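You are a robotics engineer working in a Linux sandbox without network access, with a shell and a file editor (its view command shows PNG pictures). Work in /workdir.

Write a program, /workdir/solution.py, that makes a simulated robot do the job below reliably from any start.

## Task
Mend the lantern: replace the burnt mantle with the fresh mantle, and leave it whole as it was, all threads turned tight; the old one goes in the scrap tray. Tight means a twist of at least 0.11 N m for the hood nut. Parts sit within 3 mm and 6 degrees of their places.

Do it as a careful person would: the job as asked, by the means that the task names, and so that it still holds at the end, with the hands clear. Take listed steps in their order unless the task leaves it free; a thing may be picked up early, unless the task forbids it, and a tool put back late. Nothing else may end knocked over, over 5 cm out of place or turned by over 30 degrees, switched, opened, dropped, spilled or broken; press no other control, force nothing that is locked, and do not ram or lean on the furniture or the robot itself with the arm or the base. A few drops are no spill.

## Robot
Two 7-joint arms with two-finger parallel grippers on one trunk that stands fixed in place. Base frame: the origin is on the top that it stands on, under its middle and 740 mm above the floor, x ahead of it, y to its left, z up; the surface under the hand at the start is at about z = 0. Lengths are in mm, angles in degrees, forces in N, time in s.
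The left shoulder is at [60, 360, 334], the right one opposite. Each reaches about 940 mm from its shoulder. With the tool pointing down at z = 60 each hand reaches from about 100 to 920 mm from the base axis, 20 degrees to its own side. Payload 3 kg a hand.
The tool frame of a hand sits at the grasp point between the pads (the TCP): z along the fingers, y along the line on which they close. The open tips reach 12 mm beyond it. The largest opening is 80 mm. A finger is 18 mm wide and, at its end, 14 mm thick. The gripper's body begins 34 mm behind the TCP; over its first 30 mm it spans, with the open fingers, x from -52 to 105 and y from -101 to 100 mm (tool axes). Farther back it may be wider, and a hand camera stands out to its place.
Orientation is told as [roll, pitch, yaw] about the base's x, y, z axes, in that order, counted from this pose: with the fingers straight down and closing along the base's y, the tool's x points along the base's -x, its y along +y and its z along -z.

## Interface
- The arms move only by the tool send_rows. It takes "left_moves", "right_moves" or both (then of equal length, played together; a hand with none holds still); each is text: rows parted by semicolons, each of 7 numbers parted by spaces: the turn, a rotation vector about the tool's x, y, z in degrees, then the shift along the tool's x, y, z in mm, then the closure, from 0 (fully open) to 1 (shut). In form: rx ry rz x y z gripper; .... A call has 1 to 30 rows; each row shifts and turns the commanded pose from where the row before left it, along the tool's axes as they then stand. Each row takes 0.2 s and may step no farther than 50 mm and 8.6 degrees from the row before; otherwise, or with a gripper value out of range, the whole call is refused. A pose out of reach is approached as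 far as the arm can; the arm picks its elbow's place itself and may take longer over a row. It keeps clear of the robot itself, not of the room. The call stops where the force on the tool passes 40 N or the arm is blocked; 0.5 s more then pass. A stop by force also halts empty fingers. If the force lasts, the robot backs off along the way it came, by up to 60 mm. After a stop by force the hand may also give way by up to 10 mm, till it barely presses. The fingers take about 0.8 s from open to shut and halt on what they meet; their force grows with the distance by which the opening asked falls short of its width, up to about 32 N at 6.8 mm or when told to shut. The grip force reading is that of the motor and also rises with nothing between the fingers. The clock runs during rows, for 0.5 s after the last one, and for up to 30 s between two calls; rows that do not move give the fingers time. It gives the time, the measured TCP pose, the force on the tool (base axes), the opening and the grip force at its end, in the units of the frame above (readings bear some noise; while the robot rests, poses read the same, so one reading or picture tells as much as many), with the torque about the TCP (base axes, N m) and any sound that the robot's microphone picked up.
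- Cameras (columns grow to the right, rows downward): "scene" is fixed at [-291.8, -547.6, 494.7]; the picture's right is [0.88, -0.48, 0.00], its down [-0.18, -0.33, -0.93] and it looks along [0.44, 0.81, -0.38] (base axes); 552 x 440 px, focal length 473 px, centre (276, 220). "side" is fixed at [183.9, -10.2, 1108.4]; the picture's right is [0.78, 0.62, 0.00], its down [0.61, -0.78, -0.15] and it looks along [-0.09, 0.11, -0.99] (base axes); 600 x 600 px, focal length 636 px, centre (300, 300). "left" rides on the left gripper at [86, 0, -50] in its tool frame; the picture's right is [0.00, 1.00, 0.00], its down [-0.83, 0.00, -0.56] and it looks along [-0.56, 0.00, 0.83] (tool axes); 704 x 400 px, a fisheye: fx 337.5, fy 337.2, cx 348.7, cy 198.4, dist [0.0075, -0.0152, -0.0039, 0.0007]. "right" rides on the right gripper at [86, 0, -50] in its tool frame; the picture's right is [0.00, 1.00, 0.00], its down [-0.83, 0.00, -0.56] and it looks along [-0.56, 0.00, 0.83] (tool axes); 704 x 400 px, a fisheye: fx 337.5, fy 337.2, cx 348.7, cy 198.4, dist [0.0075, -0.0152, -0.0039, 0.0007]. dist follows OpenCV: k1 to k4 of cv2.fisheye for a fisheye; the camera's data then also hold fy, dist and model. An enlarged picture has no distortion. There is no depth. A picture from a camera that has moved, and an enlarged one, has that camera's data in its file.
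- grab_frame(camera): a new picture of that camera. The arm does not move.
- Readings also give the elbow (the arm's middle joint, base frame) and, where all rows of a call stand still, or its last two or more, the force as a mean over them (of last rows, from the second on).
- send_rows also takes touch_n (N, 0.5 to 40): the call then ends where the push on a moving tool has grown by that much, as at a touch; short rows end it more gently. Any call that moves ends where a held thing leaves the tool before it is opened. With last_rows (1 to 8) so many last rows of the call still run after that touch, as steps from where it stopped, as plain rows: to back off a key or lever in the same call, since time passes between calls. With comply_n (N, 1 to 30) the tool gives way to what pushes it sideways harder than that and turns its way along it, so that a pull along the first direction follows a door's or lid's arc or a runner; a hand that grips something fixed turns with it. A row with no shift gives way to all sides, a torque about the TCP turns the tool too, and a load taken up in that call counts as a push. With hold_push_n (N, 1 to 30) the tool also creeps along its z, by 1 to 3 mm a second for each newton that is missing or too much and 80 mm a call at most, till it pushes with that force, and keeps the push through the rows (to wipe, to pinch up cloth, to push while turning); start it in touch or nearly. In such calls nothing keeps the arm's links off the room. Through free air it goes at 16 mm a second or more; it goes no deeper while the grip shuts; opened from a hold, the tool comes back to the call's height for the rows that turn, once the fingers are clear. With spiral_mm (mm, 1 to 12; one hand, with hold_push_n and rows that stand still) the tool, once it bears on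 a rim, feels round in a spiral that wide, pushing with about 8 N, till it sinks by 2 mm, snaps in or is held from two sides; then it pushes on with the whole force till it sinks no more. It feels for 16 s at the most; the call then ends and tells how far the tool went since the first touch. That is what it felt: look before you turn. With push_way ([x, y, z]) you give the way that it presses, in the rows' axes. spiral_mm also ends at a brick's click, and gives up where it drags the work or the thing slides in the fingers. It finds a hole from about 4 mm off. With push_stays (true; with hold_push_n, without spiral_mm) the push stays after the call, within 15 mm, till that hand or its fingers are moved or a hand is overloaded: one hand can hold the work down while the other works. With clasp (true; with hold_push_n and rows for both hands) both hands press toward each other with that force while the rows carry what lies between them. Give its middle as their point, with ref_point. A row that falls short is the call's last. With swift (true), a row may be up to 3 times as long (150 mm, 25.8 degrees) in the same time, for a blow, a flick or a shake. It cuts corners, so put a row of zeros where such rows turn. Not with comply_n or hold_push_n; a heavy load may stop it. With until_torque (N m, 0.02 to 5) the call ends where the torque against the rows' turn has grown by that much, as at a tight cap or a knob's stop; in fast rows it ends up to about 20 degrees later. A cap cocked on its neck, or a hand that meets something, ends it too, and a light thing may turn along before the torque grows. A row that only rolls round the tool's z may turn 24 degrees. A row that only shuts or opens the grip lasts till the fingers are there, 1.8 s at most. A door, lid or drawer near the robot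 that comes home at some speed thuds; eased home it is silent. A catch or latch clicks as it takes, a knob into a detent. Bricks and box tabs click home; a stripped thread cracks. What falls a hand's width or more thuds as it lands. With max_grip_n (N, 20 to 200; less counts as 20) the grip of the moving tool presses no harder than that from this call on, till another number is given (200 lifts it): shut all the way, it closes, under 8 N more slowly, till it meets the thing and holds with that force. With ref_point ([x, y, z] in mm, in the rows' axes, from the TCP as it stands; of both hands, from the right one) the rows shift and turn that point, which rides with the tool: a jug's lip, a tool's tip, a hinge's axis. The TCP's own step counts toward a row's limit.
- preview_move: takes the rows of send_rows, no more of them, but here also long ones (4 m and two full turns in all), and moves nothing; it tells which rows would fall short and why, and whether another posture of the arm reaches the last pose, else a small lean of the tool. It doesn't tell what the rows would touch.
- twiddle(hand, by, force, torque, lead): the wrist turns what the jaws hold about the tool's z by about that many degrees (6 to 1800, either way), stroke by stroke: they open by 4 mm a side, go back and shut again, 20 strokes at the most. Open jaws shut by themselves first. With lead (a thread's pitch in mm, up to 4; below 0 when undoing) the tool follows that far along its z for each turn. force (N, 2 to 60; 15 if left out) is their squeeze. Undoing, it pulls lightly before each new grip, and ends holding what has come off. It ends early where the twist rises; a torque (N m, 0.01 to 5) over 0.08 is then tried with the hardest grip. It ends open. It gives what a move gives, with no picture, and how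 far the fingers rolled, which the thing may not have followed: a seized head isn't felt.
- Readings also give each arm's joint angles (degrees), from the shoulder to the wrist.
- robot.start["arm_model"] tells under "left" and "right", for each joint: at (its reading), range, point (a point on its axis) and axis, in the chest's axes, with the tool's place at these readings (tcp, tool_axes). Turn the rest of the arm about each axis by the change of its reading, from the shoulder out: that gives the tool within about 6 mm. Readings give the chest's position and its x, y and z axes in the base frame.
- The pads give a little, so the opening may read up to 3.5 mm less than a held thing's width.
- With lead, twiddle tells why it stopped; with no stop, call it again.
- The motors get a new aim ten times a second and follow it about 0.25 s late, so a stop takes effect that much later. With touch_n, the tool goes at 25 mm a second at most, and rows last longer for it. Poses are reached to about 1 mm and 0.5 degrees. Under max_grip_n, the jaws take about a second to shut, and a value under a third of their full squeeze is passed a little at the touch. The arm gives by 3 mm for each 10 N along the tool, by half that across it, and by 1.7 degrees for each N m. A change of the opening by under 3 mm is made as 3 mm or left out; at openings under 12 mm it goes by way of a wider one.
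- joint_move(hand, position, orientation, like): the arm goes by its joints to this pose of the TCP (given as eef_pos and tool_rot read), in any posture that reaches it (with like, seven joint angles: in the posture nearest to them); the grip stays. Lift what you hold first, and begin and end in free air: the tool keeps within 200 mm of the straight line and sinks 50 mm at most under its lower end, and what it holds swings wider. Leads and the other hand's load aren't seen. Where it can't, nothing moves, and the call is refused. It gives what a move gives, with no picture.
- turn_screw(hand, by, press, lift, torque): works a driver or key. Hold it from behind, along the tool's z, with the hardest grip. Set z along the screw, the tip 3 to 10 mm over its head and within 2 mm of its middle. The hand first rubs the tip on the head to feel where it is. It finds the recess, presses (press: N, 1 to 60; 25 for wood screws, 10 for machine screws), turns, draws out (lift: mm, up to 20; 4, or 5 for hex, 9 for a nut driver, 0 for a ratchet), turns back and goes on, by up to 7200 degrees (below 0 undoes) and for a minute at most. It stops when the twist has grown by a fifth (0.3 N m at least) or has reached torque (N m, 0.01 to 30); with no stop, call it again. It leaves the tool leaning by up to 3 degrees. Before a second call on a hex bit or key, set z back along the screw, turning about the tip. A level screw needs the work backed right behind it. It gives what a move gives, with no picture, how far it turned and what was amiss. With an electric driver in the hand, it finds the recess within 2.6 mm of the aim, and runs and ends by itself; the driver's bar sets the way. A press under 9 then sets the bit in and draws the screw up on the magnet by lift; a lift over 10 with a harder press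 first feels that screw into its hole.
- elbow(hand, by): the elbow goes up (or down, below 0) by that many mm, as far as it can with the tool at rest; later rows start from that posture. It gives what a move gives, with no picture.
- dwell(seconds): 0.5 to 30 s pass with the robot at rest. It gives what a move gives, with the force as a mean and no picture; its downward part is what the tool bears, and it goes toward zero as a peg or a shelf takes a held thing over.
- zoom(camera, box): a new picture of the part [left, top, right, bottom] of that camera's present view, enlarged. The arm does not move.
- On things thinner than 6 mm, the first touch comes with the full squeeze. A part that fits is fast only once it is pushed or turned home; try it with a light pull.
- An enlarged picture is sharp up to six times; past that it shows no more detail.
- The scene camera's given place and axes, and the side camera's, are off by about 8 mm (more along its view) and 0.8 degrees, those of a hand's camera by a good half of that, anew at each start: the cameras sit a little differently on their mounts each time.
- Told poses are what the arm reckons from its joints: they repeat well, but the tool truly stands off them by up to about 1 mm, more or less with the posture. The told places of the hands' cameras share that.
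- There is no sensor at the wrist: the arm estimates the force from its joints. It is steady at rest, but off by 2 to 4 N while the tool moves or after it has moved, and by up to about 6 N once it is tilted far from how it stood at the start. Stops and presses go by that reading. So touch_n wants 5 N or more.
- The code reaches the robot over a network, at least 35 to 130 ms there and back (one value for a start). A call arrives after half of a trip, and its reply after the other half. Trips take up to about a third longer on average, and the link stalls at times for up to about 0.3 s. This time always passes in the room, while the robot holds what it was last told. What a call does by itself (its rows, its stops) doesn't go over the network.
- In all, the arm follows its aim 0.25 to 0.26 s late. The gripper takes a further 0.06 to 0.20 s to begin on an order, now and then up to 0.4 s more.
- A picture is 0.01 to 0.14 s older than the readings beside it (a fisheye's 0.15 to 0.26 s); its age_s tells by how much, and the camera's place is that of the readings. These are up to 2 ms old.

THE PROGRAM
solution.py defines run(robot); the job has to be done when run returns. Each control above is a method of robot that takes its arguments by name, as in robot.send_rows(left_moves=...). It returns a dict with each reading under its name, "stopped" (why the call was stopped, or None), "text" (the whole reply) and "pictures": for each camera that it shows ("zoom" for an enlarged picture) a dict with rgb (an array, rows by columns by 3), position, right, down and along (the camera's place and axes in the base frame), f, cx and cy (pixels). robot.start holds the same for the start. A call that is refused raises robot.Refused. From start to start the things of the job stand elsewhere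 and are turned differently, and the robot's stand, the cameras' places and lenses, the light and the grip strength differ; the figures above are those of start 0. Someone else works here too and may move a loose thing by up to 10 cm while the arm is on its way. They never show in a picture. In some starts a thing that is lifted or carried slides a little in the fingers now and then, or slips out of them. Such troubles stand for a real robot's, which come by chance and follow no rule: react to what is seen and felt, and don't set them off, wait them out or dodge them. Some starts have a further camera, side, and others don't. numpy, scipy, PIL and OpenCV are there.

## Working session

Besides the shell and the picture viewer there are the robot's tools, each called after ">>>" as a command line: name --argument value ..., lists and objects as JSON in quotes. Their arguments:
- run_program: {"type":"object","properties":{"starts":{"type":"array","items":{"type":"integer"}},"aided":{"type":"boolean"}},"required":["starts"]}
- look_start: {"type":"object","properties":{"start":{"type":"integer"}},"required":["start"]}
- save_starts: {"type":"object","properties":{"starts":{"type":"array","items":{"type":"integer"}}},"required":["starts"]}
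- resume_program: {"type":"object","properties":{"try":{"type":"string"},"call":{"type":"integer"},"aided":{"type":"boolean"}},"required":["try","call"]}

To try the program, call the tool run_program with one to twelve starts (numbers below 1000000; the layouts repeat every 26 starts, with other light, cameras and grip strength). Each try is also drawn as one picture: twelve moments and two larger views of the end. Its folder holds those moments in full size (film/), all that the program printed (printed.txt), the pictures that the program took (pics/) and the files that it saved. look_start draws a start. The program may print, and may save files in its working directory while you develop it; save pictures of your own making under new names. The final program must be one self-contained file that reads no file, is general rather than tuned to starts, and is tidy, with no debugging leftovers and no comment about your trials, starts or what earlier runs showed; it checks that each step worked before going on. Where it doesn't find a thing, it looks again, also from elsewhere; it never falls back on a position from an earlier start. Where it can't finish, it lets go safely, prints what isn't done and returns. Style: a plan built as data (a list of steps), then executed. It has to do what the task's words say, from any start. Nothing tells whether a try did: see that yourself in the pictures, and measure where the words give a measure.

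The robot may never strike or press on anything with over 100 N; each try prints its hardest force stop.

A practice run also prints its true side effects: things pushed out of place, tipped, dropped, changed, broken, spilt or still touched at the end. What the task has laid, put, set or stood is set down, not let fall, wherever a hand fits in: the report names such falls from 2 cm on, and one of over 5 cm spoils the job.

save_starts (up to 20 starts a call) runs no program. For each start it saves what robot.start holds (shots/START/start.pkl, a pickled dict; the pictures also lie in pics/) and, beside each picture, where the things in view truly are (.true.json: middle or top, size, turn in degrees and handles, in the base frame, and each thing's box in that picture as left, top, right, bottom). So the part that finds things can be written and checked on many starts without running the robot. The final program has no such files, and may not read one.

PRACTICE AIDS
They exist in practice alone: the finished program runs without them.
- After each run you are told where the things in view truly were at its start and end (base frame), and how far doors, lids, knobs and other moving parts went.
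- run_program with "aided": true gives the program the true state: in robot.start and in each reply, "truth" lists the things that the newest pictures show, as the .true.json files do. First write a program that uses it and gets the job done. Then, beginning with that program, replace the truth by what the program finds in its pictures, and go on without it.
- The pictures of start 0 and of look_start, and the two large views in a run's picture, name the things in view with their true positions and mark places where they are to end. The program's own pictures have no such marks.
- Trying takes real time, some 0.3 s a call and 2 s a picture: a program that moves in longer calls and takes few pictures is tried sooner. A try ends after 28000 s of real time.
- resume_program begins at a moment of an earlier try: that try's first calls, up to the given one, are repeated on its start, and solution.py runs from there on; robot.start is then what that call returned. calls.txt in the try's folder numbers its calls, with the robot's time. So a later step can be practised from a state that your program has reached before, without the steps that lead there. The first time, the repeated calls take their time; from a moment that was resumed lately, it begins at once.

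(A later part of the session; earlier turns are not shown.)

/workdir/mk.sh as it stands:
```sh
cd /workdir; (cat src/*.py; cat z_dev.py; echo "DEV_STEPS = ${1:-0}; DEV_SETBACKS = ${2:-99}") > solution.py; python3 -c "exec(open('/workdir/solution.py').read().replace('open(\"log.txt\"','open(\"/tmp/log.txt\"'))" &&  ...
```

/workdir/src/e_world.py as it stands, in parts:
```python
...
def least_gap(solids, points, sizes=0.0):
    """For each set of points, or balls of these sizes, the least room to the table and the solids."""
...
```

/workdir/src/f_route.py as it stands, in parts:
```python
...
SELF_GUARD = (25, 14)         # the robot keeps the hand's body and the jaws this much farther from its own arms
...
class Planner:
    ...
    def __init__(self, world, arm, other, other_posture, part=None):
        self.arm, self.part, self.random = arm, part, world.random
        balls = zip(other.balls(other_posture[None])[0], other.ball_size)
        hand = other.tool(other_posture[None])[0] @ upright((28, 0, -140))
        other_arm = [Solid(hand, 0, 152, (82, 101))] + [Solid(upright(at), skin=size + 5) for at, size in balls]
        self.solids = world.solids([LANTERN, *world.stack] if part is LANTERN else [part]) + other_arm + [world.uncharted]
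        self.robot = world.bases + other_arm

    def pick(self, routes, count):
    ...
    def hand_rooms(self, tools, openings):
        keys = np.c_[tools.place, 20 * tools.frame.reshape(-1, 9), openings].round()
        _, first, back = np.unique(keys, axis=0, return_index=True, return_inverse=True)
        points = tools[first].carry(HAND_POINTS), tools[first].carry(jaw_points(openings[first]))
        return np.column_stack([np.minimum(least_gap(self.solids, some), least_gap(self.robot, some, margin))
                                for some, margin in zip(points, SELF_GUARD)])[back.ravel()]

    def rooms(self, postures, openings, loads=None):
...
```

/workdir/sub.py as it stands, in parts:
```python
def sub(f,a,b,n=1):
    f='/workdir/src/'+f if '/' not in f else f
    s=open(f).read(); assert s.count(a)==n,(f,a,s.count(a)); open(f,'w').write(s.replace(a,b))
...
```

```bash
cd /workdir && cat src/g_*.py src/h_*.py
```

```text
# ---------------------------------------------------------------------------- driving a hand

class Hand:
    """One arm with its gripper and camera. `readings` is shared by both hands."""

    def __init__(self, robot, readings, name):
        self.robot, self.readings, self.name = robot, readings, name
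        self.arm = Arm(robot.start, name)
        self.lens = robot.start["pictures"][name]
        self.told_camera = self.tool.undone() @ told_pose(self.lens)
        self.camera_error, self.calibrated = AS_IT_IS, False
        self.closure = 0.0

    def read(self, what):
        return np.array(self.readings[f"{self.name}_{what}"], float)

    @property
    def tool(self):
        return Pose(self.read("eef_pos"), Rotation.from_euler("xyz", self.read("tool_rot"), degrees=True).as_matrix()
                    @ FINGERS_DOWN)

    @property
    def posture(self):
        return self.read("joint angles")

    @property
    def holding(self):
        return self.closure == 1 and self.read("grip_width") > 3

    def call(self, control, **arguments):
        try:
            reply = getattr(self.robot, control)(**arguments)
        except self.robot.Refused as refusal:
            raise Setback(f"{control} was refused: {refusal}") from None
        self.readings.update(reply)
        return reply

    def rows(self, targets, stride, swing):
        rows, at = [], self.tool
        for target in targets:
            for step in steps_between(at, target, stride, swing):
                change, at = at.undone() @ step, step
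                rows.append([*turn_vector(change.frame), *change.place, self.closure])
        return rows

    def moves(self, rows):
        return {f"{self.name}_moves": ";".join(" ".join(f"{value:.3f}" for value in row) for row in rows)}

    def send(self, rows, **options):
        """Runs the rows; tells whether they ended at a touch that was asked for."""
        for first in range(0, len(rows), 30):
            reply = self.call("send_rows", **self.moves(rows[first:first + 30]), **options)
            if "touch_n" in options and "as was asked" in (reply["stopped"] or ""):
                return True
            if reply["stopped"] or "out of reach" in reply["text"]:
                raise Setback(f"the {self.name} arm stopped: {reply['stopped'] or 'out of reach'}")
        return False

    def move(self, *targets, stride=30, **options):
        """Goes in straight lines through the tool poses, halting at each."""
        return any(self.send(self.rows([target], stride, 7), **options) for target in targets)

    def roll(self, angle, **options):
        count = int(np.ceil(abs(angle) / 24))
        self.send([[0, 0, angle / count, 0, 0, 0, self.closure]] * count, **options)

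    def can_move(self, *targets):
        reply = self.call("preview_move", **self.moves(self.rows(targets, 400, 90)))
        return "every row is in reach" in reply["text"]

    def open(self, width):
        self.closure = 1 - min(width, 80) / 80
        self.send([[0] * 6 + [self.closure]])

    def shut(self, force=20):
        self.closure = 1
        self.send([[0] * 6 + [1]], max_grip_n=force)

    def swing(self, posture):
        """Goes to a posture by the joints, in pieces short enough to keep to the straight way."""
        count = int(np.abs(posture - self.posture)[:6].max() / 55) + 1
        for piece in np.linspace(self.posture, posture, count + 1)[1:]:
            tool = self.arm.tool(piece[None])[0]
            angles = Rotation.from_matrix(tool.frame @ FINGERS_DOWN).as_euler("xyz", degrees=True)
            reply = self.call("joint_move", hand=self.name, position=tool.place.tolist(), orientation=angles.tolist(),
                              like=piece.tolist())
            asked, reached = self.arm.balls(np.array([piece, self.posture]))[:, self.arm.ball_link > 2]
            if reply["stopped"] or norm(reached - asked).max() > 40:
                raise Setback(f"the {self.name} arm did not get to its posture: {reply['stopped']}")

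    def view(self, picture):
        return View(picture, told_pose(picture) @ self.camera_error)

    def look(self):
        return self.view(self.call("grab_frame", camera=self.name)["pictures"][self.name])

    def zoom(self, points, margin):
        """An enlarged picture that takes in the points and so many mm around them."""
        whole = View(self.lens, self.tool @ self.told_camera @ self.camera_error)
        pixels = whole.project(points)
        middle = np.clip((pixels.min(0) + pixels.max(0)) / 2, 20, whole.size - 20)
        half = max(np.ptp(pixels, axis=0).max() / 2 + margin * whole.pixels_per_mm(points.mean(0)), 30)
        box = np.clip([middle - half, middle + half], 0, whole.size).astype(int).ravel()
        return self.view(self.call("zoom", camera=self.name, box=box.tolist())["pictures"]["zoom"])


class Crew:
    """The two hands: one works while the other rests out of the way."""

    def __init__(self, robot):
        readings = dict(robot.start)
        self.hands = [Hand(robot, readings, name) for name in ("left", "right")]
        self.world = World([hand.arm for hand in self.hands])

    def other(self, hand):
        return self.hands[hand is self.hands[0]]

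    def planner(self, hand, part=None):
        return Planner(self.world, hand.arm, self.other(hand).arm, self.other(hand).arm.rest, part)

    def offers(self, routes_by, part=None, hands=None):
        """The best routes that `routes_by(planner)` gives for the hands, as (hand, route)."""
        hands = hands or [hand for hand in self.hands if hand.calibrated or part is None]
        offers = [(hand, route) for hand in hands for route in routes_by(self.planner(hand, part))[:6]]

        def cost(offer):
            hand, route = offer
            change = np.abs(route.posture - hand.posture).max()
            return route.cost + change / 400 + 0.5 * (np.abs(hand.posture - hand.arm.rest).max() < 30)

        return sorted(offers, key=cost)

    def travel(self, hand, posture):
        other = self.other(hand)
        planner = Planner(self.world, hand.arm, other.arm, other.posture)
        stops = planner.way(hand.posture, posture)
        for stop in stops:
            hand.swing(stop)
        return bool(stops)

    def retire(self, hand):
        if np.abs(hand.posture - hand.arm.rest).max() > 6 and not self.travel(hand, hand.arm.rest):
            raise Setback(f"the {hand.name} arm finds no way to its rest")

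    def choose_rests(self):
        """Lets each arm rest facing away from the middle, if the hedge leaves room for that."""
        for hand in self.hands * 2:
            rests = hand.arm.tall + np.outer([180, 165, 150, 0, -15], OUTWARD)
            rooms = self.planner(hand).rooms(rests, np.full(len(rests), 80))
            hand.arm.rest = rests[np.argmax(rooms[:, [0, 4]].min(1))]

    def withdraw(self):
        for hand in sorted(self.hands, key=lambda hand: hand.tool.place[2]):
            self.retire(hand)

    def approach(self, offers, start, moves=lambda route: []):
        """Brings the empty hand of the first offer that works to `start(route)`, ready for `moves(route)`."""
        for hand, route in offers:
            self.retire(self.other(hand))
            posture = route.posture[None]
            for tool in steps_between(hand.arm.tool(posture), in_a_row([start(route)]), 20, 10):
                posture, _ = hand.arm.follow(posture, tool)
            if self.travel(hand, posture[0]) and (not moves(route) or hand.can_move(*moves(route))):
                return hand, route
        raise NoWay("neither arm finds a clear way")

    def stand_at(self, tools, hands=None):
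        """Brings a hand to one of these tool poses."""
        offers = self.offers(lambda planner: planner.stands(tools), hands=hands)
        return self.approach(offers, lambda route: route.source)[0]


# ---------------------------------------------------------------------------- finding things

LOOKOUTS = [(230, 0, 440), (330, 220, 440), (330, -220, 440)]
MORE_LOOKOUTS = grid((150, 380), (0, 220, -220), [300]).tolist() + [(350, 450, 300), (350, -450, 300)]
STILL_THERE, FOUND, SURE = 0.55, 0.75, 0.92    # shares of a thing's usual score
STANDING = np.array([2, 2, 0.6, 0, 0, 0])      # how far off things may well be: along and about x, y, z
RESTING = np.array([2, 2, 0.6, 0, 0, 4])
ASKEW = np.array([2, 2, 4, 5, 5, 0])
HELD = np.array([2.5, 0.4, 2.5, 0.5, 4, 0])    # in the tool's axes


def looking_at(point, headings, tilts, distances, asides=(0,)):
    """Tool poses that stand back from a point along the fingers, and to one side."""
    headings, tilts, distances, asides = grid(headings, tilts, distances, asides).T
    frames = tool_frame(headings, tilts)
    return Pose(point - distances[:, None] * frames[..., 2] + asides[:, None] * frames[..., 1], frames)


def best_first(fits):
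    return sorted(fits, key=lambda fit: -fit[1])


class Finder:
    """Keeps the world's poses up to date by looking."""

    def __init__(self, crew):
        self.crew, self.world = crew, crew.world

    def sight(self, hand, thing, pose, freedom=None, reach=16):
        """The pose of a thing that is near this one, from an enlarged picture, with the score of the fit."""
        shape = self.world.shape_of(thing)
        if freedom is None:
            level = abs(pose.axis[2]) > 0.99 and not isinstance(shape, Panel)
            freedom = ASKEW if on_lantern(pose) else STANDING if level else RESTING
        view = hand.zoom(pose.carry(shape.outline(pose.local(hand.tool.place))[0]), reach + 5)
        pose, score = refine(view, shape, slide(view, shape, pose, reach, 2)[0], freedom)
        return pose, score / thing.clarity

    def confirm(self, hand, thing):
        """Looks at a thing where it was last seen, and notes its pose."""
        world = self.world
        thing = LANTERN if thing in world.stack else thing
        pose, score = self.sight(hand, thing, world.poses[thing])
        if score < STILL_THERE:
            world.lost.add(thing)
            world.refuted.append((thing, world.poses[thing].place))
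            raise Setback(f"the {thing.name} is not where it was expected")
        world.poses[thing] = pose

    def hold_on(self, hand, part, hold):
        """The tool's pose in the axes of the part that it holds, as it is seen now."""
        expected = hand.tool @ hold.undone()
        view = hand.zoom(expected.carry(part.rims), 10)
        for looseness in (1, 3):
            pose, score = refine(view, part.shape, expected, HELD * looseness, hand.tool.frame,
                                 (looseness, 0.8, 0.4, 0.25))
            if score > STILL_THERE * part.clarity:
                return pose.undone() @ hand.tool
        raise Setback(f"the {part.name} is not seen in the fingers")

    def nut_rise(self, hand):
        """How far the nut stands above its seat."""
        stack = self.world.stack
        last = stack.pop(NUT)
        try:
            self.confirm(hand, LANTERN)
        finally:
            stack[NUT] = last
        seat = self.world.poses[LANTERN].shifted(NUT.seat * UP)
        view, rises = hand.zoom(seat.carry(NUT.rims), 15), np.arange(-1.5, 9, 0.1)
        scores = view.agreement(NUT.shape.outline(seat.local(view.camera.place)), seat.shifted(np.outer(rises, UP)), 0.4)
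        if scores.max() < STILL_THERE * NUT.clarity:
            raise Setback("the nut is not seen on the rod")
        stack[NUT] = NUT.seat + rises[np.argmax(scores)]
        return stack[NUT] - NUT.seat

    def likely_places(self, wide, thing):
        """Places on the table that are in sight and show the thing's colour."""
        bare = wide.shows_bare(MAP_CELLS)
        likely = (distances(bare) < 90) & (norm(MAP_CELLS - wide.camera.place * [1, 1, 0]) < 1.1 * wide.camera.place[2])
        if thing is LEAFLET:
            likely[::2], likely[:, ::2] = False, False
        places = self.world.supported(MAP_CELLS[likely]) if thing in SMALL_THINGS else MAP_CELLS[likely & ~bare]
        if thing.colour:
            probes = wide.project(places + min(0.6 * thing.shape.height, 22) * UP)
            places = places[sample(cv2.blur(wide.coloured(thing.colour), (11, 11)), probes) > 0.25]
        return places[self.world.in_sight(places, wide.camera.place, thing)]

    def credit(self, wide, thing, pose):
        """How far a sighting is to be believed, going by its colour and by earlier close looks there."""
        credit = 0.8 ** sum(other is thing and norm(place - pose.place) < 15 for other, place in self.world.refuted)
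        if thing in SMALL_THINGS:
            body = pose.carry(0.7 * thing.rims + 0.15 * thing.shape.height * UP)
            credit *= min(1, 0.3 + sample(wide.coloured(thing.colour), wide.project(body)).mean())
        return credit

    def proposals(self, hand, wide, thing):
        """The few poses of a thing that fit best, of all that can be seen from here."""
        shape, places, found = self.world.shape_of(thing), self.likely_places(wide, thing), []
        tiles, blur = places[:, :2] // 170, 5 if thing is LEAFLET else 2.5
        for tile in np.unique(tiles, axis=0):
            here, tries = places[(tiles == tile).all(1)], []
            view = hand.zoom(here, 45) if thing in SMALL_THINGS else wide
            for attitude in thing.attitudes:
                outline = shape.outline(attitude.shifted(here.mean(0)).local(view.camera.place))
                scores = view.agreement([half[::len(half) // 100 + 1] for half in outline], attitude.shifted(here), blur)
                tries.append((attitude.shifted(here[np.argmax(scores)]), scores.max()))
            found += [refine(view, shape, pose, RESTING * blur / 2, blurs=(2, 0.7))
                      for pose, _ in tries[:1] + best_first(tries[1:])[:2]]
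        found = [(pose, score * self.credit(wide, thing, pose)) for pose, score in found]
        return [pose for pose, score in best_first(found)[:3] if score > STILL_THERE * thing.clarity]

    def search(self, hand, wide, thing):
        """Sightings of a thing from where the hand is, beginning where it was last seen."""
        last = self.world.poses.get(thing)
        if last is not None and not on_lantern(last) and wide.shows(wide.project(last.place)):
            yield self.sight(hand, thing, last, reach=10)
        for guess in self.proposals(hand, wide, thing):
            yield self.sight(hand, thing, guess, reach=10)

    def lookouts(self, places):
        """Brings a hand to each of the places that it can get to; gives the hand and its picture."""
        for place in places:
            with suppress(NoWay):
                hand = self.crew.stand_at(looking_at(np.array(place), (165, 180, 195), (22, 30), [0]))
                yield hand, hand.look()

    def survey(self, sights, things, thorough=True):
        """Looks for things through (hand, wide picture) pairs; gives the pictures."""
        views, best = [], dict.fromkeys(things, FOUND)
        for hand, wide in sights:
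            views.append(wide)
            for thing in things:
                for pose, score in self.search(hand, wide, thing) if best[thing] < SURE else ():
                    score *= self.credit(wide, thing, pose)
                    if score > best[thing]:
                        self.world.poses[thing], best[thing] = pose, score
                        self.world.lost.discard(thing)
                    if score > SURE:
                        break
            if not thorough and min(best.values()) > SURE:
                break
        return views

    def overlook(self):
        """Charts the table, the hedge and the big things from high above."""
        def sights():
            for hand, roll in product(self.crew.hands, (65, -65, 0)):
                hand.swing(np.r_[hand.arm.tall[:6], roll])
                yield hand, hand.look()

        self.crew.withdraw()
        views = self.survey(sights(), (LANTERN, LEAFLET, TRAY, BLOCK))
        self.world.place_hedge(views)
        self.world.chart(np.any([view.shows_bare(MAP_CELLS) for view in views], 0))
        self.crew.choose_rests()

    def look_round(self):
        """Looks at the table and the things beside the lantern from closer by."""
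        views = self.survey(self.lookouts(LOOKOUTS), (TRAY, BLOCK, FRESH))
        self.world.chart(np.any([self.world.bare] + [view.shows_bare(MAP_CELLS) for view in views], 0))

    def look_on_lantern(self, part):
        """Looks whether a lost part has come to rest on the lantern."""
        seat = self.world.seat(part)
        hand = self.crew.stand_at(looking_at(seat.place * [1, 1, 0] + 235 * UP, range(0, 360, 20), [20], [60]))
        pose, score = self.sight(hand, part, seat, reach=6)
        if score > FOUND:
            self.world.poses[part] = pose
            self.world.lost.discard(part)

    def look_near(self, place, height):
        """Brings a hand to where its camera looks down on a place; gives the hand and its picture."""
        with suppress(NoWay):
            hand = self.crew.stand_at(looking_at(place * [1, 1, 0] + height * UP, range(0, 360, 20), (20, 34), [0]))
            yield hand, hand.look()

    def need(self, thing):
        """Makes sure that a thing's pose is known: looks where it last was, then all over the table."""
        world = self.world

        def missing():
            return thing not in world.stack and (thing in world.lost or thing not in world.poses)

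        last = world.poses.get(thing)
        if missing() and last is not None:
            if thing in SMALL_THINGS and norm((last.place - world.poses[LANTERN].place)[:2]) < 45:
                self.look_on_lantern(thing)
            if missing():
                self.survey(self.look_near(last.place, 440 if thing is LANTERN else 270), [thing])
        for places in (LOOKOUTS, MORE_LOOKOUTS):
            if missing():
                self.survey(self.lookouts(places), [thing], thorough=False)
        if missing():
            raise Setback(f"the {thing.name} was not found")

    def calibrate(self, hand):
        """Finds how the hand's camera sits, from how the lantern seems to shift between viewpoints."""
        shape, sightings = self.world.shape_of(LANTERN), []
        top = self.world.poses[LANTERN].shifted(205 * UP)
        outward = heading_of(hand.arm.base - top.place)
        for turned, tilt, distance, aside in ((0, 35, 130, 0), (-60, 35, 75, 35), (-60, 0, 75, 0), (60, 0, 75, 0),
                                              (60, 35, 75, -35), (0, 15, 75, 0)):
            off, farther = grid(range(-120, 121, 15), (0, 50)).T
            tools = looking_at(top.place, outward + turned + off[::2], [tilt], [distance, distance + 50], [aside])
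            offers = self.crew.offers(lambda planner: planner.stands(tools, (off / 50) ** 2 + farther / 80), hands=[hand])
            with suppress(NoWay):
                self.crew.approach(offers, lambda route: route.source)
                pose, score = self.sight(hand, LANTERN, self.world.poses[LANTERN], STANDING + [0, 0, 3, 0, 0, 0])
                told = hand.tool @ hand.told_camera
                if score > STILL_THERE:
                    sightings.append((told, (told @ hand.camera_error).undone() @ pose.shifted(205 * UP)))
        if len(sightings) < 3:
            print(f"  the {hand.name} hand gets no good view of the lantern and is not used on it")
            return
        told, seen = (in_a_row(poses) for poses in zip(*sightings))

        def misses(x):
            cameras = told @ Pose(x[:3], turn(x[3:6]))
            places = (cameras @ seen).place
            rays, miss = unit(places - cameras.place), places - [x[6], x[7], 205]
            miss = miss - 0.6 * rays * (miss * rays).sum(1, keepdims=True)
            return np.r_[miss.ravel() / 0.5, x[:3] / 4, x[3:6] / 0.35]

        fit = optimize.least_squares(misses, np.r_[np.zeros(6), top.place[:2]], loss="soft_l1")
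        if np.abs(fit.fun).max() > 6:
            raise Setback("the sightings of the lantern do not agree")
        hand.camera_error, hand.calibrated = Pose(fit.x[:3], turn(fit.x[3:6])), True
        self.world.poses[LANTERN] = upright([*fit.x[6:], 0])
```

```bash
cd /workdir && cat src/i_*.py
```

```text
# ---------------------------------------------------------------------------- the job

NUDGES = np.r_[np.zeros((2, 3)), 1.2 * compass(np.arange(0, 360, 90)), 2.2 * compass(np.arange(45, 405, 60))]
DODGES = [(0, 0), (0, 25), (25, 0), (-50, 0), (25, -50), (0, 75), (50, 0), (-100, 0), (50, -100)]    # sideways and up
PUSH = 11                     # N down on the nut while it is turned; this keeps the lantern from turning along
TIGHT = 0.14                  # N m over the free-running twist


class Job:
    """The steps of the plan. Each goes by what is known of the world, so that it can be tried again."""

    def __init__(self, robot):
        self.crew = Crew(robot)
        self.world, self.finder = self.crew.world, Finder(self.crew)
        self.lantern_shift = np.zeros(3)

    # ------------------------------------------------------------------------ where parts may go

    def spots(self, part, pose):
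        """Poses on the table for a part that keeps the attitude of `pose`, with their costs."""
        world, lying = self.world, abs(pose.axis[2]) < 0.5
        attitude = part.lying if lying else AS_IT_IS if pose.axis[2] > 0 else part.reversed
        goals = spread(world.free_spots(part), turned_round(attitude, 30))
        costs = (norm(goals.place - world.poses[LANTERN].place) + norm(goals.place - MIDDLE)) / 500
        for thing in {TRAY, FRESH}.intersection(world.poses) - {part}:
            costs += 2 * np.exp(-(norm(goals.place - world.poses[thing].place) / 130) ** 2)
        return goals, costs

    def seats(self, part):
        """Poses on the lantern; a part that came from it goes back the same way round, if it can."""
        goals = spread(self.world.seat(part).place[None], turned_round(AS_IT_IS, 10))
        return goals, (angle_between(AS_IT_IS, goals) > 1) * float(part in PARTS)

    def tray_places(self, _part):
        tray = self.world.poses[TRAY]
        goals = spread(tray.carry(grid((-22, 0, 22), (-12, 0, 12), (TRAY_FLOOR, TRAY_FLOOR + 8))), turned_round(AS_IT_IS, 10))
        return goals, norm(goals.place - tray.place) / 100 + 0.7 * (goals.place[:, 2] > TRAY_FLOOR + 4)

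    def offers(self, part, goals, costs):
        source = self.world.pose_of(part)
        either_end = part.two_ended and abs(source.axis[2]) < 0.5
        sources = in_a_row([source, source @ part.reversed][:1 + either_end])
        tilts = part.tilts if on_lantern(source) or on_lantern(goals).any() else ANY_TILT
        return self.crew.offers(lambda planner: planner.carries(planner.grasps(sources, tilts), goals, costs), part)

    # ------------------------------------------------------------------------ carrying

    def take(self, part, offers, moves):
        """Looks at a part from close by and grasps it. Gives nothing if it was too far off for the route."""
        believed = self.world.pose_of(part)
        hand, route = self.crew.approach(offers, lambda r: r.back_from(r.source), lambda r: [r.source @ r.hold, *moves(r)])
        hand.open(route.opening)
        self.finder.confirm(hand, part)
        seen = self.world.pose_of(part)
        if norm(seen.place - believed.place) > 5 or angle_between(seen, believed) > 6:
            return None, None
        route.source = seen @ believed.undone() @ route.source
        hand.move(route.back_from(route.source))
        if hand.move(route.source @ route.hold, stride=5, touch_n=8):
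            raise Setback(f"the fingers met something on their way to the {part.name}")
        return hand, route

    def carry(self, part, offers):
        """Takes a part along one of the routes; tells whether it got as far as grasping it."""
        hand, route = self.take(part, offers, lambda r: [r.over(r.source), r.before(r.goal), r.over(r.goal), r.goal @ r.hold])
        if hand is None:
            return False
        hand.shut()
        self.world.stack.pop(part, None)
        self.world.poses.pop(part, None)
        try:
            if abs(hand.read("grip_width") - part.width) > 6:
                hand.open(route.opening)
                raise Setback(f"the fingers did not close on the {part.name}")
            self.deliver(hand, part, route)
        except Setback:
            if hand.holding:
                self.set_aside(hand, part, route)
            raise
        finally:
            if part not in self.world.stack and part not in self.world.poses:
                self.world.poses[part] = upright(self.world.supported(hand.tool.place))
                self.world.lost.add(part)
        return True

    def deliver(self, hand, part, route):
        world, onto_lantern = self.world, on_lantern(route.goal)
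        hand.move(route.over(route.source), stride=12)
        hand.move(route.before(route.goal), stride=25)
        target = LANTERN if onto_lantern else TRAY if world.inside(TRAY, route.goal.place) else None
        if target:
            believed = world.poses[target]
            self.finder.confirm(hand, target)
            route.goal = world.poses[target] @ believed.undone() @ route.goal
        hand.move(route.over(route.goal), stride=20)
        self.lower(hand, part, route)
        hand.open(route.opening)
        hand.move(route.back_from(route.goal), stride=12)
        world.poses[part] = route.goal if onto_lantern else route.goal.shifted(
            -TRAY_FLOOR * 2 * UP * (target is TRAY and route.goal.place[2] > 2 * TRAY_FLOOR))
        self.finder.confirm(hand, part)
        if onto_lantern:
            if norm(world.poses[part].place - route.goal.place) > 5.5 or world.poses[part].axis[2] < 0.992:
                raise Setback(f"the {part.name} does not sit in its place")
            world.stack[part] = part.seat + part.thread
            del world.poses[part]

    def lower(self, hand, part, route):
        """Lowers the held part till it rests at the goal, feeling round for the way if it catches."""
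        onto_lantern = on_lantern(route.goal)
        for nudge in NUDGES if onto_lantern else NUDGES[:2]:
            route.hold = self.finder.hold_on(hand, part, route.hold)
            down = (route.goal @ route.hold).shifted(nudge)
            height = hand.tool.place[2] - down.place[2]
            hand.move(down.shifted(height * UP), *([] if onto_lantern else [down.shifted(min(height, 45) * UP)]))
            hand.move(down.shifted(-1.2 * UP), stride=2.5, touch_n=6)
            if hand.tool.place[2] - down.place[2] < 2:
                return
            hand.move(hand.tool.shifted(6 * UP))
        raise Setback(f"the {part.name} does not go down to its place")

    def set_aside(self, hand, part, route):
        """Puts a part that is still held on a free spot."""
        self.world.bare &= norm(MAP_CELLS - route.goal.place) > 60
        source = hand.tool @ route.hold.undone()
        held = Route(hand.posture[None], in_a_row([source]), in_a_row([route.hold]), np.array([route.opening]),
                     in_a_row([source]), np.zeros(1), np.zeros(1))
        for attitude in (source, AS_IT_IS, part.lying):
            for other in self.crew.planner(hand, part).carries(held, *self.spots(part, attitude))[:1]:
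                return self.deliver(hand, part, other)

    def bring(self, part, goals):
        """Carries a part to one of the `goals(part)`, by way of a roomier spot if need be."""
        for _ in range(5):
            offers = self.offers(part, *goals(part))
            if not offers:
                self.bring_out(part)
            elif self.carry(part, offers):
                return
        raise Setback(f"no way was found for the {part.name}")

    def bring_out(self, part):
        """Moves a part to a roomier spot, or else the lantern away from it."""
        offers = self.offers(part, *self.spots(part, self.world.pose_of(part)))
        if offers:
            self.carry(part, offers)
            return
        place, home = self.world.pose_of(part).place * [1, 1, 0], self.world.poses[LANTERN].place
        shifts = np.concatenate([length * compass(np.arange(0, 360, 15)) for length in (45, 80, 120)])
        shifts = shifts[unit(shifts) @ unit(home - place) > 0.45]
        self.shift_lantern(shifts[np.argsort(-norm(home + shifts - place))], part)

    def shift_lantern(self, shifts, clear_of=None):
        """Moves the lantern just above the table, by the first of the shifts that has room."""
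        world, home = self.world, self.world.poses[LANTERN]
        for shift in shifts:
            track = home.place * [1, 1, 0] + np.outer(np.linspace(0, 1, 9), shift)
            room = np.minimum(world.footprint_gaps(track, [LANTERN, clear_of, *world.stack]), world.uncharted.gaps(track))
            if room.min() < min(102, room[0] - 1):
                continue

            def routes_by(planner):
                routes = planner.grasps(in_a_row([home]), LANTERN.tilts)
                routes = replace(routes, goal=routes.source.shifted(shift))
                return planner.sift(routes, [routes.goal @ routes.hold, routes.back_from(routes.goal)]).cheapest_first()

            offers = self.crew.offers(routes_by, LANTERN)
            if offers:
                break
        else:
            raise Setback("there is no room to move the lantern")
        hand, route = self.take(LANTERN, offers, lambda r: [r.goal @ r.hold])
        if hand:
            grasp = route.source @ route.hold
            hand.shut(200)
            try:
                hand.move(grasp.shifted(4 * UP), grasp.shifted(shift + 4 * UP), grasp.shifted(shift - 0.5 * UP), stride=6)
            finally:
                moved = (hand.tool.place - grasp.place) * [1, 1, 0]
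                self.lantern_shift += moved
                world.poses[LANTERN] = world.poses[LANTERN].shifted(moved)
                hand.open(route.opening)
            hand.move(route.back_from(world.poses[LANTERN]), stride=12)
            self.finder.confirm(hand, LANTERN)

    # ------------------------------------------------------------------------ turning the nut

    def face_nut(self):
        """Brings an open hand over the nut, with room for the strokes."""
        nut = in_a_row([self.world.pose_of(NUT)])
        offers = self.crew.offers(lambda planner: planner.twists(planner.grasps(nut, NUT.tilts)), NUT)
        hand, route = self.crew.approach(offers, lambda r: r.back_from(r.source), lambda r: [
            rolled(r.source @ r.hold, share * STROKE) for share in (0, -0.5, 0, 0.5)])
        hand.open(route.opening)
        return hand, route

    def strokes(self, hand, route, turns, twist):
        """Grips the nut again and again for `twist()` to turn it by a stroke, till that says it is done."""
        way, stack = np.sign(turns), self.world.stack
        hand.move(route.back_from(self.world.pose_of(NUT)))
        hand.roll(-way * STROKE / 2)
        for _ in range(int(np.ceil(abs(turns) * 360 / STROKE))):
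            grasp = rolled(self.world.pose_of(NUT) @ route.hold, -way * STROKE / 2)
            hand.move(grasp, stride=12)
            hand.shut(200)
            if abs(hand.read("grip_width") - NUT.width) > 5:
                raise Setback("the fingers did not close on the nut")
            done = twist()
            stack[NUT] = np.clip(stack[NUT] - way * STROKE / 360, NUT.seat, NUT.seat + NUT.thread)
            hand.open(route.opening)
            if done:
                break
            hand.roll(-way * STROKE)
        hand.move(hand.tool.shifted(LOOK_BACK * UP), stride=15)
        hand.move(route.back_from(self.world.pose_of(NUT)))
        return done

    # ------------------------------------------------------------------------ the steps

    def draw_in(self, hand):
        """Draws a hand in towards its shoulder, feeling its way round any twigs of the hedge."""
        for aside, up in DODGES:
            outward = (hand.tool.place - hand.arm.base) * [1, 1, 0]
            way = unit(outward)
            if aside or up:
                hand.move(hand.tool.shifted(6 * way), stride=2)
                hand.move(hand.tool.shifted(aside * np.cross(UP, way) + up * UP), stride=2, touch_n=7)
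            if norm(outward) < 410 or not hand.move(hand.tool.shifted(400 * way - outward), stride=2.5, touch_n=7):
                return
        raise Setback(f"the {hand.name} hand is caught on something")

    def raise_arms(self):
        """Draws the hands in and then up, never farther out than they stand."""
        for hand in self.crew.hands:
            self.draw_in(hand)
        for hand in self.crew.hands:
            hand.move(hand.arm.tool(hand.arm.tall[None])[0].shifted(-60 * UP))
            hand.swing(hand.arm.tall)

    def overlook(self):
        self.finder.overlook()
        self.finder.need(LANTERN)

    def calibrate(self, name):
        self.finder.need(LANTERN)
        self.finder.calibrate(next(hand for hand in self.crew.hands if hand.name == name))

    def look_round(self):
        self.finder.look_round()

    def clear_way(self, part):
        """Makes sure, while the table is still empty, that a part can be got onto the bare lantern."""
        self.finder.need(part)
        for _ in range(4):
            stack, self.world.stack = self.world.stack, {}
            offers = self.offers(part, *self.seats(part))
            self.world.stack = stack
            if offers:
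                return
            self.bring_out(part)
        raise Setback(f"no way was found for the {part.name}")

    def unscrew(self):
        hand, route = self.face_nut()
        rise = self.finder.nut_rise(hand)
        for _ in range(4):
            turns = NUT.thread - rise + 0.3 if rise < NUT.thread - 1 else 1.3
            self.strokes(hand, route, -turns, lambda: hand.roll(-STROKE, hold_push_n=PUSH))
            before, rise = rise, self.finder.nut_rise(hand)
            if min(before, rise) > NUT.thread - 1:
                return
        raise Setback("the nut does not come off its thread")

    def take_off(self, part):
        self.finder.need(part)
        if on_lantern(self.world.pose_of(part)):
            self.bring(part, lambda _: self.spots(part, AS_IT_IS))

    def scrap(self, part):
        self.finder.need(part)
        self.finder.need(TRAY)
        if not self.in_tray(part):
            self.bring(part, self.tray_places)
        if not self.in_tray(part):
            raise Setback(f"the {part.name} is not in the tray")

    def in_tray(self, part):
        pose = self.world.pose_of(part)
        return not on_lantern(pose) and self.world.inside(TRAY, pose.place + pose.axis * part.shape.height / 2)

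    def put_on(self, part):
        self.finder.need(part)
        if part not in self.world.stack:
            self.bring(part, self.seats)

    def tighten(self):
        hand, route = self.face_nut()
        rise, twists = self.finder.nut_rise(hand), []

        def feel():
            for _ in range(STROKE // 8):
                hand.roll(8, hold_push_n=PUSH)
                twists.append(-hand.read("moment") @ hand.tool.axis)
                if len(twists) >= 25:
                    free = np.median(twists[:-10])
                    if min(np.mean(twists[-10:-5]), np.mean(twists[-5:])) > free + TIGHT:
                        return True
            return False

        for _ in range(4):
            if rise > 2.4:
                self.strokes(hand, route, rise - 2, lambda: hand.roll(STROKE, hold_push_n=PUSH))
                rise = self.finder.nut_rise(hand)
        if rise > 2.4:
            raise Setback("the nut does not take to its thread")
        tight = self.strokes(hand, route, max(rise, 0) + 1.5, feel)
        if self.finder.nut_rise(hand) > 1.2 or not tight:
            raise Setback("the nut is not tight")

    def put_lantern_back(self):
        for _ in range(3):
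            if norm(self.lantern_shift) > 8:
                self.shift_lantern([-share * self.lantern_shift for share in (1, 0.8, 0.6)])

    def let_go(self):
        """Opens the hands, setting down first what they still hold, and draws them back from the work."""
        for hand in self.crew.hands:
            if hand.holding:
                hand.move(hand.tool.shifted((15 - hand.tool.place[2]) * UP), stride=3, touch_n=6)
            if hand.closure == 1:
                hand.open(hand.read("grip_width") + 12)
            if hand.tool.place[2] < 250:
                hand.move(hand.tool @ upright(-45 * UP), stride=10)

    def find_lost(self):
        for thing in (LANTERN, TRAY, *SMALL_THINGS):
            if thing in self.world.lost:
                self.finder.need(thing)

    def withdraw(self):
        self.crew.withdraw()


PLAN = [
    ("raise the arms", Job.raise_arms),
    ("look over the table", Job.overlook),
    ("calibrate the left camera", Job.calibrate, "left"),
    ("calibrate the right camera", Job.calibrate, "right"),
    ("find the other things", Job.look_round),
    ("clear the way for the fresh mantle", Job.clear_way, FRESH),
    ("unscrew the nut", Job.unscrew),
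    ("take off the nut", Job.take_off, NUT),
    ("take off the hood", Job.take_off, HOOD),
    ("take off the guard", Job.take_off, GUARD),
    ("take off the globe", Job.take_off, GLOBE),
    ("put the burnt mantle in the scrap tray", Job.scrap, BURNT),
    ("put on the fresh mantle", Job.put_on, FRESH),
    ("put on the globe", Job.put_on, GLOBE),
    ("put on the guard", Job.put_on, GUARD),
    ("put on the hood", Job.put_on, HOOD),
    ("put on the nut", Job.put_on, NUT),
    ("tighten the nut", Job.tighten),
    ("put the lantern back where it stood", Job.put_lantern_back),
    ("withdraw the hands", Job.withdraw),
]
TRIES = 6


def attempt(action, *arguments):
    try:
        action(*arguments)
    except Setback as setback:
        print(f"  setback: {setback}")
        return False
    return True


def run(robot):
    job = Job(robot)
    for number, (what, step, *arguments) in enumerate(PLAN):
        print(what)
        for _ in range(TRIES):
            if attempt(step, job, *arguments):
                break
            attempt(job.let_go)
            attempt(job.find_lost)
        else:
            attempt(job.withdraw)
            print("not done:", "; ".join(entry[0] for entry in PLAN[number:]))
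            return
    print("the lantern is mended")
```

```bash
cd /workdir && cat t20.py off.py why.py sub.py sb2.sh sb.sh lg.sh fit.py lay.py
```

```text
from why import *
import sys
VERB[0]=0
def tw(s):
    """world from truth"""
    T=layout(s); r=R(); r.start=pickle.load(open(f'shots/{s}/start.pkl','rb')); job=Job(r); w=job.world; F=frame(s)
    w.poses[LANTERN]=upright(F.place); t=T['scrap tray inside']; w.poses[TRAY]=upright(np.array(t.get('top') or t['centre'])*[1,1,0],t['yaw'])
    b=T.get('mantle block'); w.poses[BLOCK]=upright(np.array(b['centre'])*[1,1,0],b['yaw']) if b else F@upright((-10,200,0))
    m=T['fresh mantle']; c=np.array(m['centre'],float)
    w.poses[FRESH]=upright(c-19*UP) if m.get('tilt',0)<45 else upright(c*[1,1,0],m['yaw']+90)@FRESH.lying
    f=T.get('leaflet'); lf=upright(np.array(f['centre'])*[1,1,0],f['yaw']+90) if f else F@upright((300,300,0))
    w.poses[LEAFLET]=lf@upright((-101,0,0)); w.hedge=[Solid(F@upright((1362,0,0)),0,3000,(1000,3000))]
    loc=F.local(MAP_CELLS); bare=(loc[...,0]<520)&(loc[...,0]>-290)&(np.abs(loc[...,1])<630)&(w.footprint_gaps(MAP_CELLS)>10)
    w.chart(bare); w.uncharted.aside[:]=999; job.crew.choose_rests()
    for h in job.crew.hands: h.calibrated=True; h.readings[h.name+'_joint angles']=h.arm.rest
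    return job
def best(of): return ' '.join('%s%.1f'%(n[0],min(r.cost for h,r in of if h.name==n)) for n in('left','right') if any(h.name==n for h,r in of)) or '--'
if __name__=='__main__':
  for s in map(int,sys.argv[1:]):
    job=tw(s); w=job.world; t=time.time(); nut=in_a_row([w.pose_of(NUT)])
    o=[best(job.crew.offers(lambda p:p.twists(p.grasps(nut,NUT.tilts)),NUT))]
    w.stack={BURNT:140}; o.append(best(job.offers(BURNT,*job.tray_places(BURNT)))); w.stack={}
    o.append(best(job.offers(FRESH,*job.seats(FRESH))))
    if o[-1]=='--': o.append(best(job.offers(FRESH,*job.spots(FRESH,w.poses[FRESH]))))
    print(s,[int(h.arm.tall[0]-h.arm.rest[0]+.5) for h in job.crew.hands],'twist|scrap|fresh|relay',' | '.join(o),'%.0fs'%(time.time()-t),flush=True)
from t11 import *
import time
class R:
    class Refused(Exception): pass
def offline(d):
    s=int(d.split('start')[1]); r=R(); r.start=pickle.load(open(f'shots/{s%26}/start.pkl','rb')); job=Job(r); w=job.world
    D=pickle.load(open(d+'/fits.pkl','rb')); N={t.name:t for t in (LANTERN,TRAY,BLOCK,LEAFLET,*SMALL_THINGS)}
    w.poses={N[k]:Pose(*v) for k,v in D['poses'].items()}; F=frame(s%26)
    w.stack={N[k]:v for k,v in D['stack'].items()} if 'stack' in D else {p:p.seat for p in PARTS if p not in w.poses}
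    w.hedge=[Solid(F@upright((1362,0,0)),0,3000,(1000,3000))]; w.chart(D['bare'])
    job.crew.choose_rests()
    for h in job.crew.hands: h.calibrated=True; h.readings[h.name+'_joint angles']=h.arm.rest
    return job,D
from off import *
_p=Route.passing
def passing(self,rooms):
    out=_p(self,rooms)
    if VERB[0]: print('     %d->%d'%(len(self.cost),len(out.cost)),'ok by column',(rooms>ROOM_AT_WORK[:rooms.shape[1]]).sum(0).tolist(),end=';')
    return out
VERB=[1]; Route.passing=passing
def near(P,q):
    a=P.arm; B=a.balls(q[None])[0]; H=a.tool(q[None])[0].carry(HAND_POINTS); out=[]
    for i,s in enumerate(P.solids):
        g=s.gaps(B)-a.ball_size; j=g.argmin() if 0 else np.flatnonzero(a.ball_link>1)[g[a.ball_link>1].argmin()]; at=getattr(s,'pose',AS_IT_IS).place.round().astype(int).tolist()
        out+=[(round(g[j]),'ball%d/l%d'%(j,a.ball_link[j]),i,at),(round(s.gaps(H).min()),'hand',i,at)]
    own=(3,5,6,7,8) if a.name=='left' else (4,9,10,11,12)
    return sorted(o for o in out if not(o[2] in own and o[1].endswith('l2')))[:3]
def sub(f,a,b,n=1):
    f='/workdir/src/'+f if '/' not in f else f
    s=open(f).read(); assert s.count(a)==n,(f,a,s.count(a)); open(f,'w').write(s.replace(a,b))
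def between(f,a,b,new):
    f='/workdir/src/'+f if '/' not in f else f
    s=open(f).read(); i=s.index(a); j=s.index(b,i) if b else len(s); open(f,'w').write(s[:i]+new+s[j:])
for d in $(ls -d runs/$1_start* | sort -V); do echo "== ${d##*_}"; grep -E '^##' $d/log.txt | awk '/setback|CRASH|not done|is mended/{ if (p!="") print "    in:" p; p=""; print substr($0,4,'${2:-150}'); next} /^## \[/{sub(/^## \[[^]]*\]/,""); p=$0}'; done
for d in runs/$1_start*; do echo "== ${d##*_}"; grep -E '^##' $d/log.txt | grep -E "${2:-setback|camera error|CRASH|hedge|not done}" | cut -c4-${4:-170} | uniq -f3 | head -${3:-5}; done
# lg.sh run start from to [width]
awk -v a=$3 -v b=$4 '{ if ($1 ~ /^[0-9]+$/) n=$1; if (n>=a && n<=b) print }' runs/$1_start$2/log.txt | grep -v ' zoom ' | sed 's/send_ /s /; s/  */ /g' | cut -c1-${5:-200}
from t11 import *
from mont import mont
TH={t.name:t for t in (LANTERN,TRAY,BLOCK,LEAFLET,*SMALL_THINGS)}
TN={"hood": "lantern hood", "guard": "globe guard", "globe": "lantern globe"}
def picmap(d):
    ns=[int(l.split()[0]) for l in open(d+'/log.txt') if l[0].isdigit() and l.split()[2] in('zoom','grab_frame') and 'REFUSED' not in l]
    return dict(zip(ns,pics(d)))
def fits(d):
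    M=picmap(d); out=[]
    for f in pickle.load(open(d+'/fits.pkl','rb'))['fits']:
        n=max(k for k in M if k<=f['n']); f['file']=M[n]; f['d']=d; out.append(f)
    return out
def view(f): return View(load(f['file']),Pose(*f['camera']))
def shape(f):
    t=TH[f['thing']]; s=t.shape
    if t is LANTERN:
        for k,h in f['stack'].items(): s=s.topped(TH[k].shape,h)
    return s
def show(fs,cols,size,out='v/a.png',gain=1.6,over=True):
    mont([draw(view(f),shape(f),Pose(*f['pose']).shifted(0 if over else 1e4*UP),gain=gain) for f in fs],cols,(size,size),out,['%s %.2f'%(f['n'],f['score']) for f in fs])
import json,glob,pickle,numpy as np
def layout(s):
    T={}
    for f in sorted(glob.glob(f'/workdir/shots/{s}/pics/*.true.json')):
        for t in json.load(open(f))['things']: T[t['name']]=t
    try: T.update(json.load(open(f'/workdir/runs/018_start{s}/truth.json')))
    except Exception: pass
    return T
if __name__=='__main__':
    for s in range(26):
        T=layout(s); st=pickle.load(open(f'shots/{s}/start.pkl','rb'))
        def g(n):
            t=T.get(n)
            if not t: return '-'
            c=t.get('centre') or t['top']
            return '(%d,%d,%d y%d t%d)'%(*c,t['yaw'],t.get('tilt',0))
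        print(s,'L',g('hood nut'),'M',g('fresh mantle'),'T',g('scrap tray inside'),'B',g('mantle block'),'F',g('leaflet'),'hands',np.round(st['left_eef_pos']).astype(int),np.round(st['right_eef_pos']).astype(int))
```

```bash
cd /workdir && cat > e.py <<'EOF'
from sub import *
sub('f_route.py','''        self.robot = world.bases + other_arm
''','''        self.guarded = [self.solids + [replace(solid, skin=solid.skin + margin) for solid in world.bases + other_arm]
                        for margin in SELF_GUARD]
''')
sub('f_route.py','''        return np.column_stack([np.minimum(least_gap(self.solids, some), least_gap(self.robot, some, margin))
                                for some, margin in zip(points, SELF_GUARD)])[back.ravel()]
''','''        return np.column_stack([least_gap(solids, some) for solids, some in zip(self.guarded, points)])[back.ravel()]
''')
EOF
python3 e.py && ./mk.sh && head -20 t11.py && (python3 t20.py $(seq 0 12) > /tmp/a.txt & python3 t20.py $(seq 13 25) > /tmp/b.txt; wait; cat /tmp/a.txt /tmp/b.txt); python3 lay.py | cut -c1-130
```

```text
ok
from dev import *
from lay import layout
globals().update(source())
np.set_printoptions(suppress=True,linewidth=200)
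def frame(s):
    T=layout(s)['hood nut']; return upright(np.array(T['centre'])*[1,1,0],T['yaw']+90)
if __name__=='__main__':
  for s,n,q in ((12,'right',(6,-29,-1,132,-1,72,1)),(12,'right',(8,-26,-2,130,4,75,-1)),(19,'left',(74,-50,-30,160,-31,75,-50)),(19,'left',(83,-50,-36,164,-36,77,-52))):
    st=pickle.load(open(f'shots/{s}/start.pkl','rb')); a=Arm(st,n); B=frame(s).local(a.balls(np.array([q],float))[0])
    print(s,n,[ (int(l),*b.round().astype(int).tolist()) for l,b in zip(a.ball_link,B) if l>2])
  for s in range(26):
    st=pickle.load(open(f'shots/{s}/start.pkl','rb')); out=[]
    for n in('left','right'):
        a=Arm(st,n); B=frame(s).local(a.balls(np.array([st[n+'_joint angles']],float))[0]); i=np.argmax(B[:,0]+a.ball_size); out.append((B[i].round().astype(int).tolist(),int(B[i,0]+a.ball_size[i]),'base',frame(s).local(a.base).round()[:2].tolist()))
    print(s,out)
0 [180, 180] twist|scrap|fresh|relay l0.9 r0.6 | l1.9 r1.9 | -- | -- 4s
1 [180, 180] twist|scrap|fresh|relay l0.9 r0.6 | l1.9 r2.0 | l2.1 r1.6 4s
2 [180, 180] twist|scrap|fresh|relay r0.5 | l2.0 r1.9 | -- | -- 3s
3 [180, 180] twist|scrap|fresh|relay l0.9 r0.6 | l3.4 | l2.6 r1.7 4s
4 [180, -14] twist|scrap|fresh|relay r0.6 | l3.1 r4.2 | -- | -- 3s
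5 [165, 165] twist|scrap|fresh|relay l0.6 | l1.9 r2.0 | l1.6 r2.0 4s
6 [180, 180] twist|scrap|fresh|relay l0.5 | l2.1 r2.6 | l1.7 r1.7 4s
7 [180, 180] twist|scrap|fresh|relay r0.6 | l2.0 r1.9 | -- | -- 3s
8 [180, 180] twist|scrap|fresh|relay l2.7 | l2.3 r2.1 | l1.1 r2.0 3s
9 [165, 165] twist|scrap|fresh|relay -- | l2.4 r2.6 | r2.3 3s
10 [180, 180] twist|scrap|fresh|relay l0.5 | l1.9 r2.3 | l2.0 r1.7 4s
11 [180, 180] twist|scrap|fresh|relay l0.9 r0.6 | l1.9 r2.2 | -- | l3.2 r1.3 7s
12 [180, 180] twist|scrap|fresh|relay l0.7 r0.7 | -- | l3.9 r2.4 3s
13 [180, 180] twist|scrap|fresh|relay l0.9 r0.6 | l2.5 r2.0 | l1.8 r1.6 4s
14 [165, 165] twist|scrap|fresh|relay l0.7 r0.7 | l3.0 r1.9 | l1.6 r1.8 4s
15 [180, 180] twist|scrap|fresh|relay l0.6 r0.9 | l2.5 r2.6 | l1.8 r1.6 4s
16 [180, 180] twist|scrap|fresh|relay r0.5 | l1.9 r2.1 | -- | -- 4s
17 [180, 180] twist|scrap|fresh|relay l0.9 r0.6 | l1.9 r2.0 | l2.9 r2.4 4s
18 [180, 180] twist|scrap|fresh|relay r0.6 | l2.1 r1.9 | -- | r3.6 6s
19 [-14, 180] twist|scrap|fresh|relay r0.5 | l2.2 r1.8 | -- | -- 3s
20 [180, 180] twist|scrap|fresh|relay l0.5 | r2.3 | l2.6 r1.7 4s
21 [180, 180] twist|scrap|fresh|relay r0.6 | l2.0 r1.9 | r2.5 3s
22 [165, 165] twist|scrap|fresh|relay l0.6 | l1.8 r2.0 | -- | -- 3s
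23 [180, 180] twist|scrap|fresh|relay l0.5 | l2.7 r2.1 | -- | l1.5 r3.3 8s
24 [180, 180] twist|scrap|fresh|relay r0.5 | l2.1 r1.9 | l2.4 3s
25 [165, 165] twist|scrap|fresh|relay l0.6 | l1.9 r2.0 | l2.7 3s
0 L (190,50,216 y-90 t0) M (82,239,19 y140 t0) T (176,-145,4 y-67 t0) B - F (403,430,133 y-77 t0) hands [477 352 424] [485 -27 438
1 L (190,50,216 y-90 t0) M (223,303,19 y158 t0) T (241,-202,4 y-79 t0) B - F (556,349,133 y-79 t0) hands [448 352 432] [524 -96 42
2 L (190,150,216 y-90 t0) M (205,295,12 y-25 t90) T (182,-43,4 y-96 t0) B (224,347,13 y-114 t0) F (473,413,133 y-105 t0) hands [38
3 L (190,50,216 y-90 t0) M (233,333,19 y-22 t0) T (75,-184,4 y-102 t0) B - F (494,376,133 y-98 t0) hands [442 334 474] [407 -51 45
4 L (170,113,216 y-135 t0) M (124,184,19 y54 t0) T (93,-116,4 y-145 t0) B (304,262,13 y-135 t0) F (549,77,133 y-132 t0) hands [377
5 L (160,-100,216 y90 t0) M (217,-249,19 y-59 t0) T (164,156,4 y64 t0) B - F - hands [484 -36 402] [ 345 -501  415]
6 L (240,-150,216 y-90 t0) M (223,131,19 y150 t0) T (242,-403,4 y-54 t0) B (230,50,13 y-90 t0) F (559,19,133 y-79 t0) hands [485 -
7 L (190,150,216 y-90 t0) M (90,174,19 y-29 t0) T (207,-72,4 y-54 t0) B - F (458,515,133 y-97 t0) hands [344 439 486] [530  24 470
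8 L (110,-150,216 y90 t0) M (199,-296,31 y-108 t0) T (171,101,4 y119 t0) B - F - hands [408 -44 450] [ 461 -509  435]
9 L (160,-200,216 y90 t0) M (228,-469,19 y72 t0) T (136,2,4 y88 t0) B - F - hands [484 -41 442] [ 347 -411  470]
10 L (190,-150,216 y-90 t0) M (139,139,19 y123 t0) T (282,-407,4 y-58 t0) B (180,50,13 y-90 t0) F (559,97,133 y-93 t0) hands [483 
11 L (190,50,216 y-90 t0) M (249,262,19 y-177 t0) T (200,-231,4 y-65 t0) B - F (452,374,133 y-98 t0) hands [468 372 456] [ 644 -10
12 L (140,0,216 y-90 t0) M (153,254,19 y-5 t0) T (20,-195,4 y-110 t0) B - F (552,199,133 y-91 t0) hands [584 232 461] [ 452 -360  
13 L (190,50,216 y-90 t0) M (289,180,19 y94 t0) T (281,-178,4 y-106 t0) B - F (580,280,133 y-96 t0) hands [534 302 454] [476 -90 4
14 L (160,0,216 y90 t0) M (243,-217,19 y-72 t0) T (185,201,4 y104 t0) B - F - hands [484 175 480] [ 694 -360  390]
15 L (190,-50,216 y-90 t0) M (232,66,19 y-45 t0) T (265,-231,4 y-99 t0) B - F (551,234,133 y-82 t0) hands [529  38 394] [ 393 -285
16 L (190,150,216 y-90 t0) M (188,304,19 y-175 t0) T (171,-72,4 y-119 t0) B - F (445,446,133 y-98 t0) hands [394 437 458] [552  16
17 L (190,50,216 y-90 t0) M (209,302,19 y-16 t0) T (211,-204,4 y-65 t0) B - F (540,210,133 y-81 t0) hands [420 304 400] [ 661 -167
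18 L (240,200,216 y-90 t0) M (299,343,19 y46 t0) T (143,-46,4 y-54 t0) B (230,400,13 y-90 t0) F (440,604,133 y-101 t0) hands [390 
19 L (254,170,216 y45 t0) M (164,35,12 y-34 t90) T (409,302,4 y34 t0) B - F - hands [370 562 487] [483  47 396]
20 L (240,-150,216 y-90 t0) M (163,80,19 y17 t0) T (262,-330,4 y-120 t0) B - F (581,114,133 y-85 t0) hands [477 -89 415] [ 339 -51
21 L (190,150,216 y-90 t0) M (230,273,19 y-39 t0) T (161,-96,4 y-58 t0) B - F (467,426,133 y-95 t0) hands [322 479 488] [485   6 4
22 L (160,-100,216 y90 t0) M (128,-215,19 y-42 t0) T (159,93,4 y70 t0) B - F - hands [482 -60 408] [ 460 -484  392]
23 L (240,-200,216 y-90 t0) M (153,-96,19 y123 t0) T (305,-433,4 y-60 t0) B - F (567,12,133 y-82 t0) hands [551 -22 397] [ 413 -47
24 L (240,200,216 y-90 t0) M (276,337,19 y143 t0) T (134,-41,4 y-64 t0) B - F (502,506,133 y-86 t0) hands [441 544 391] [477  87 3
25 L (160,-100,216 y90 t0) M (333,-167,12 y176 t90) T (169,85,4 y79 t0) B - F - hands [406 -58 475] [ 457 -480  442]
```

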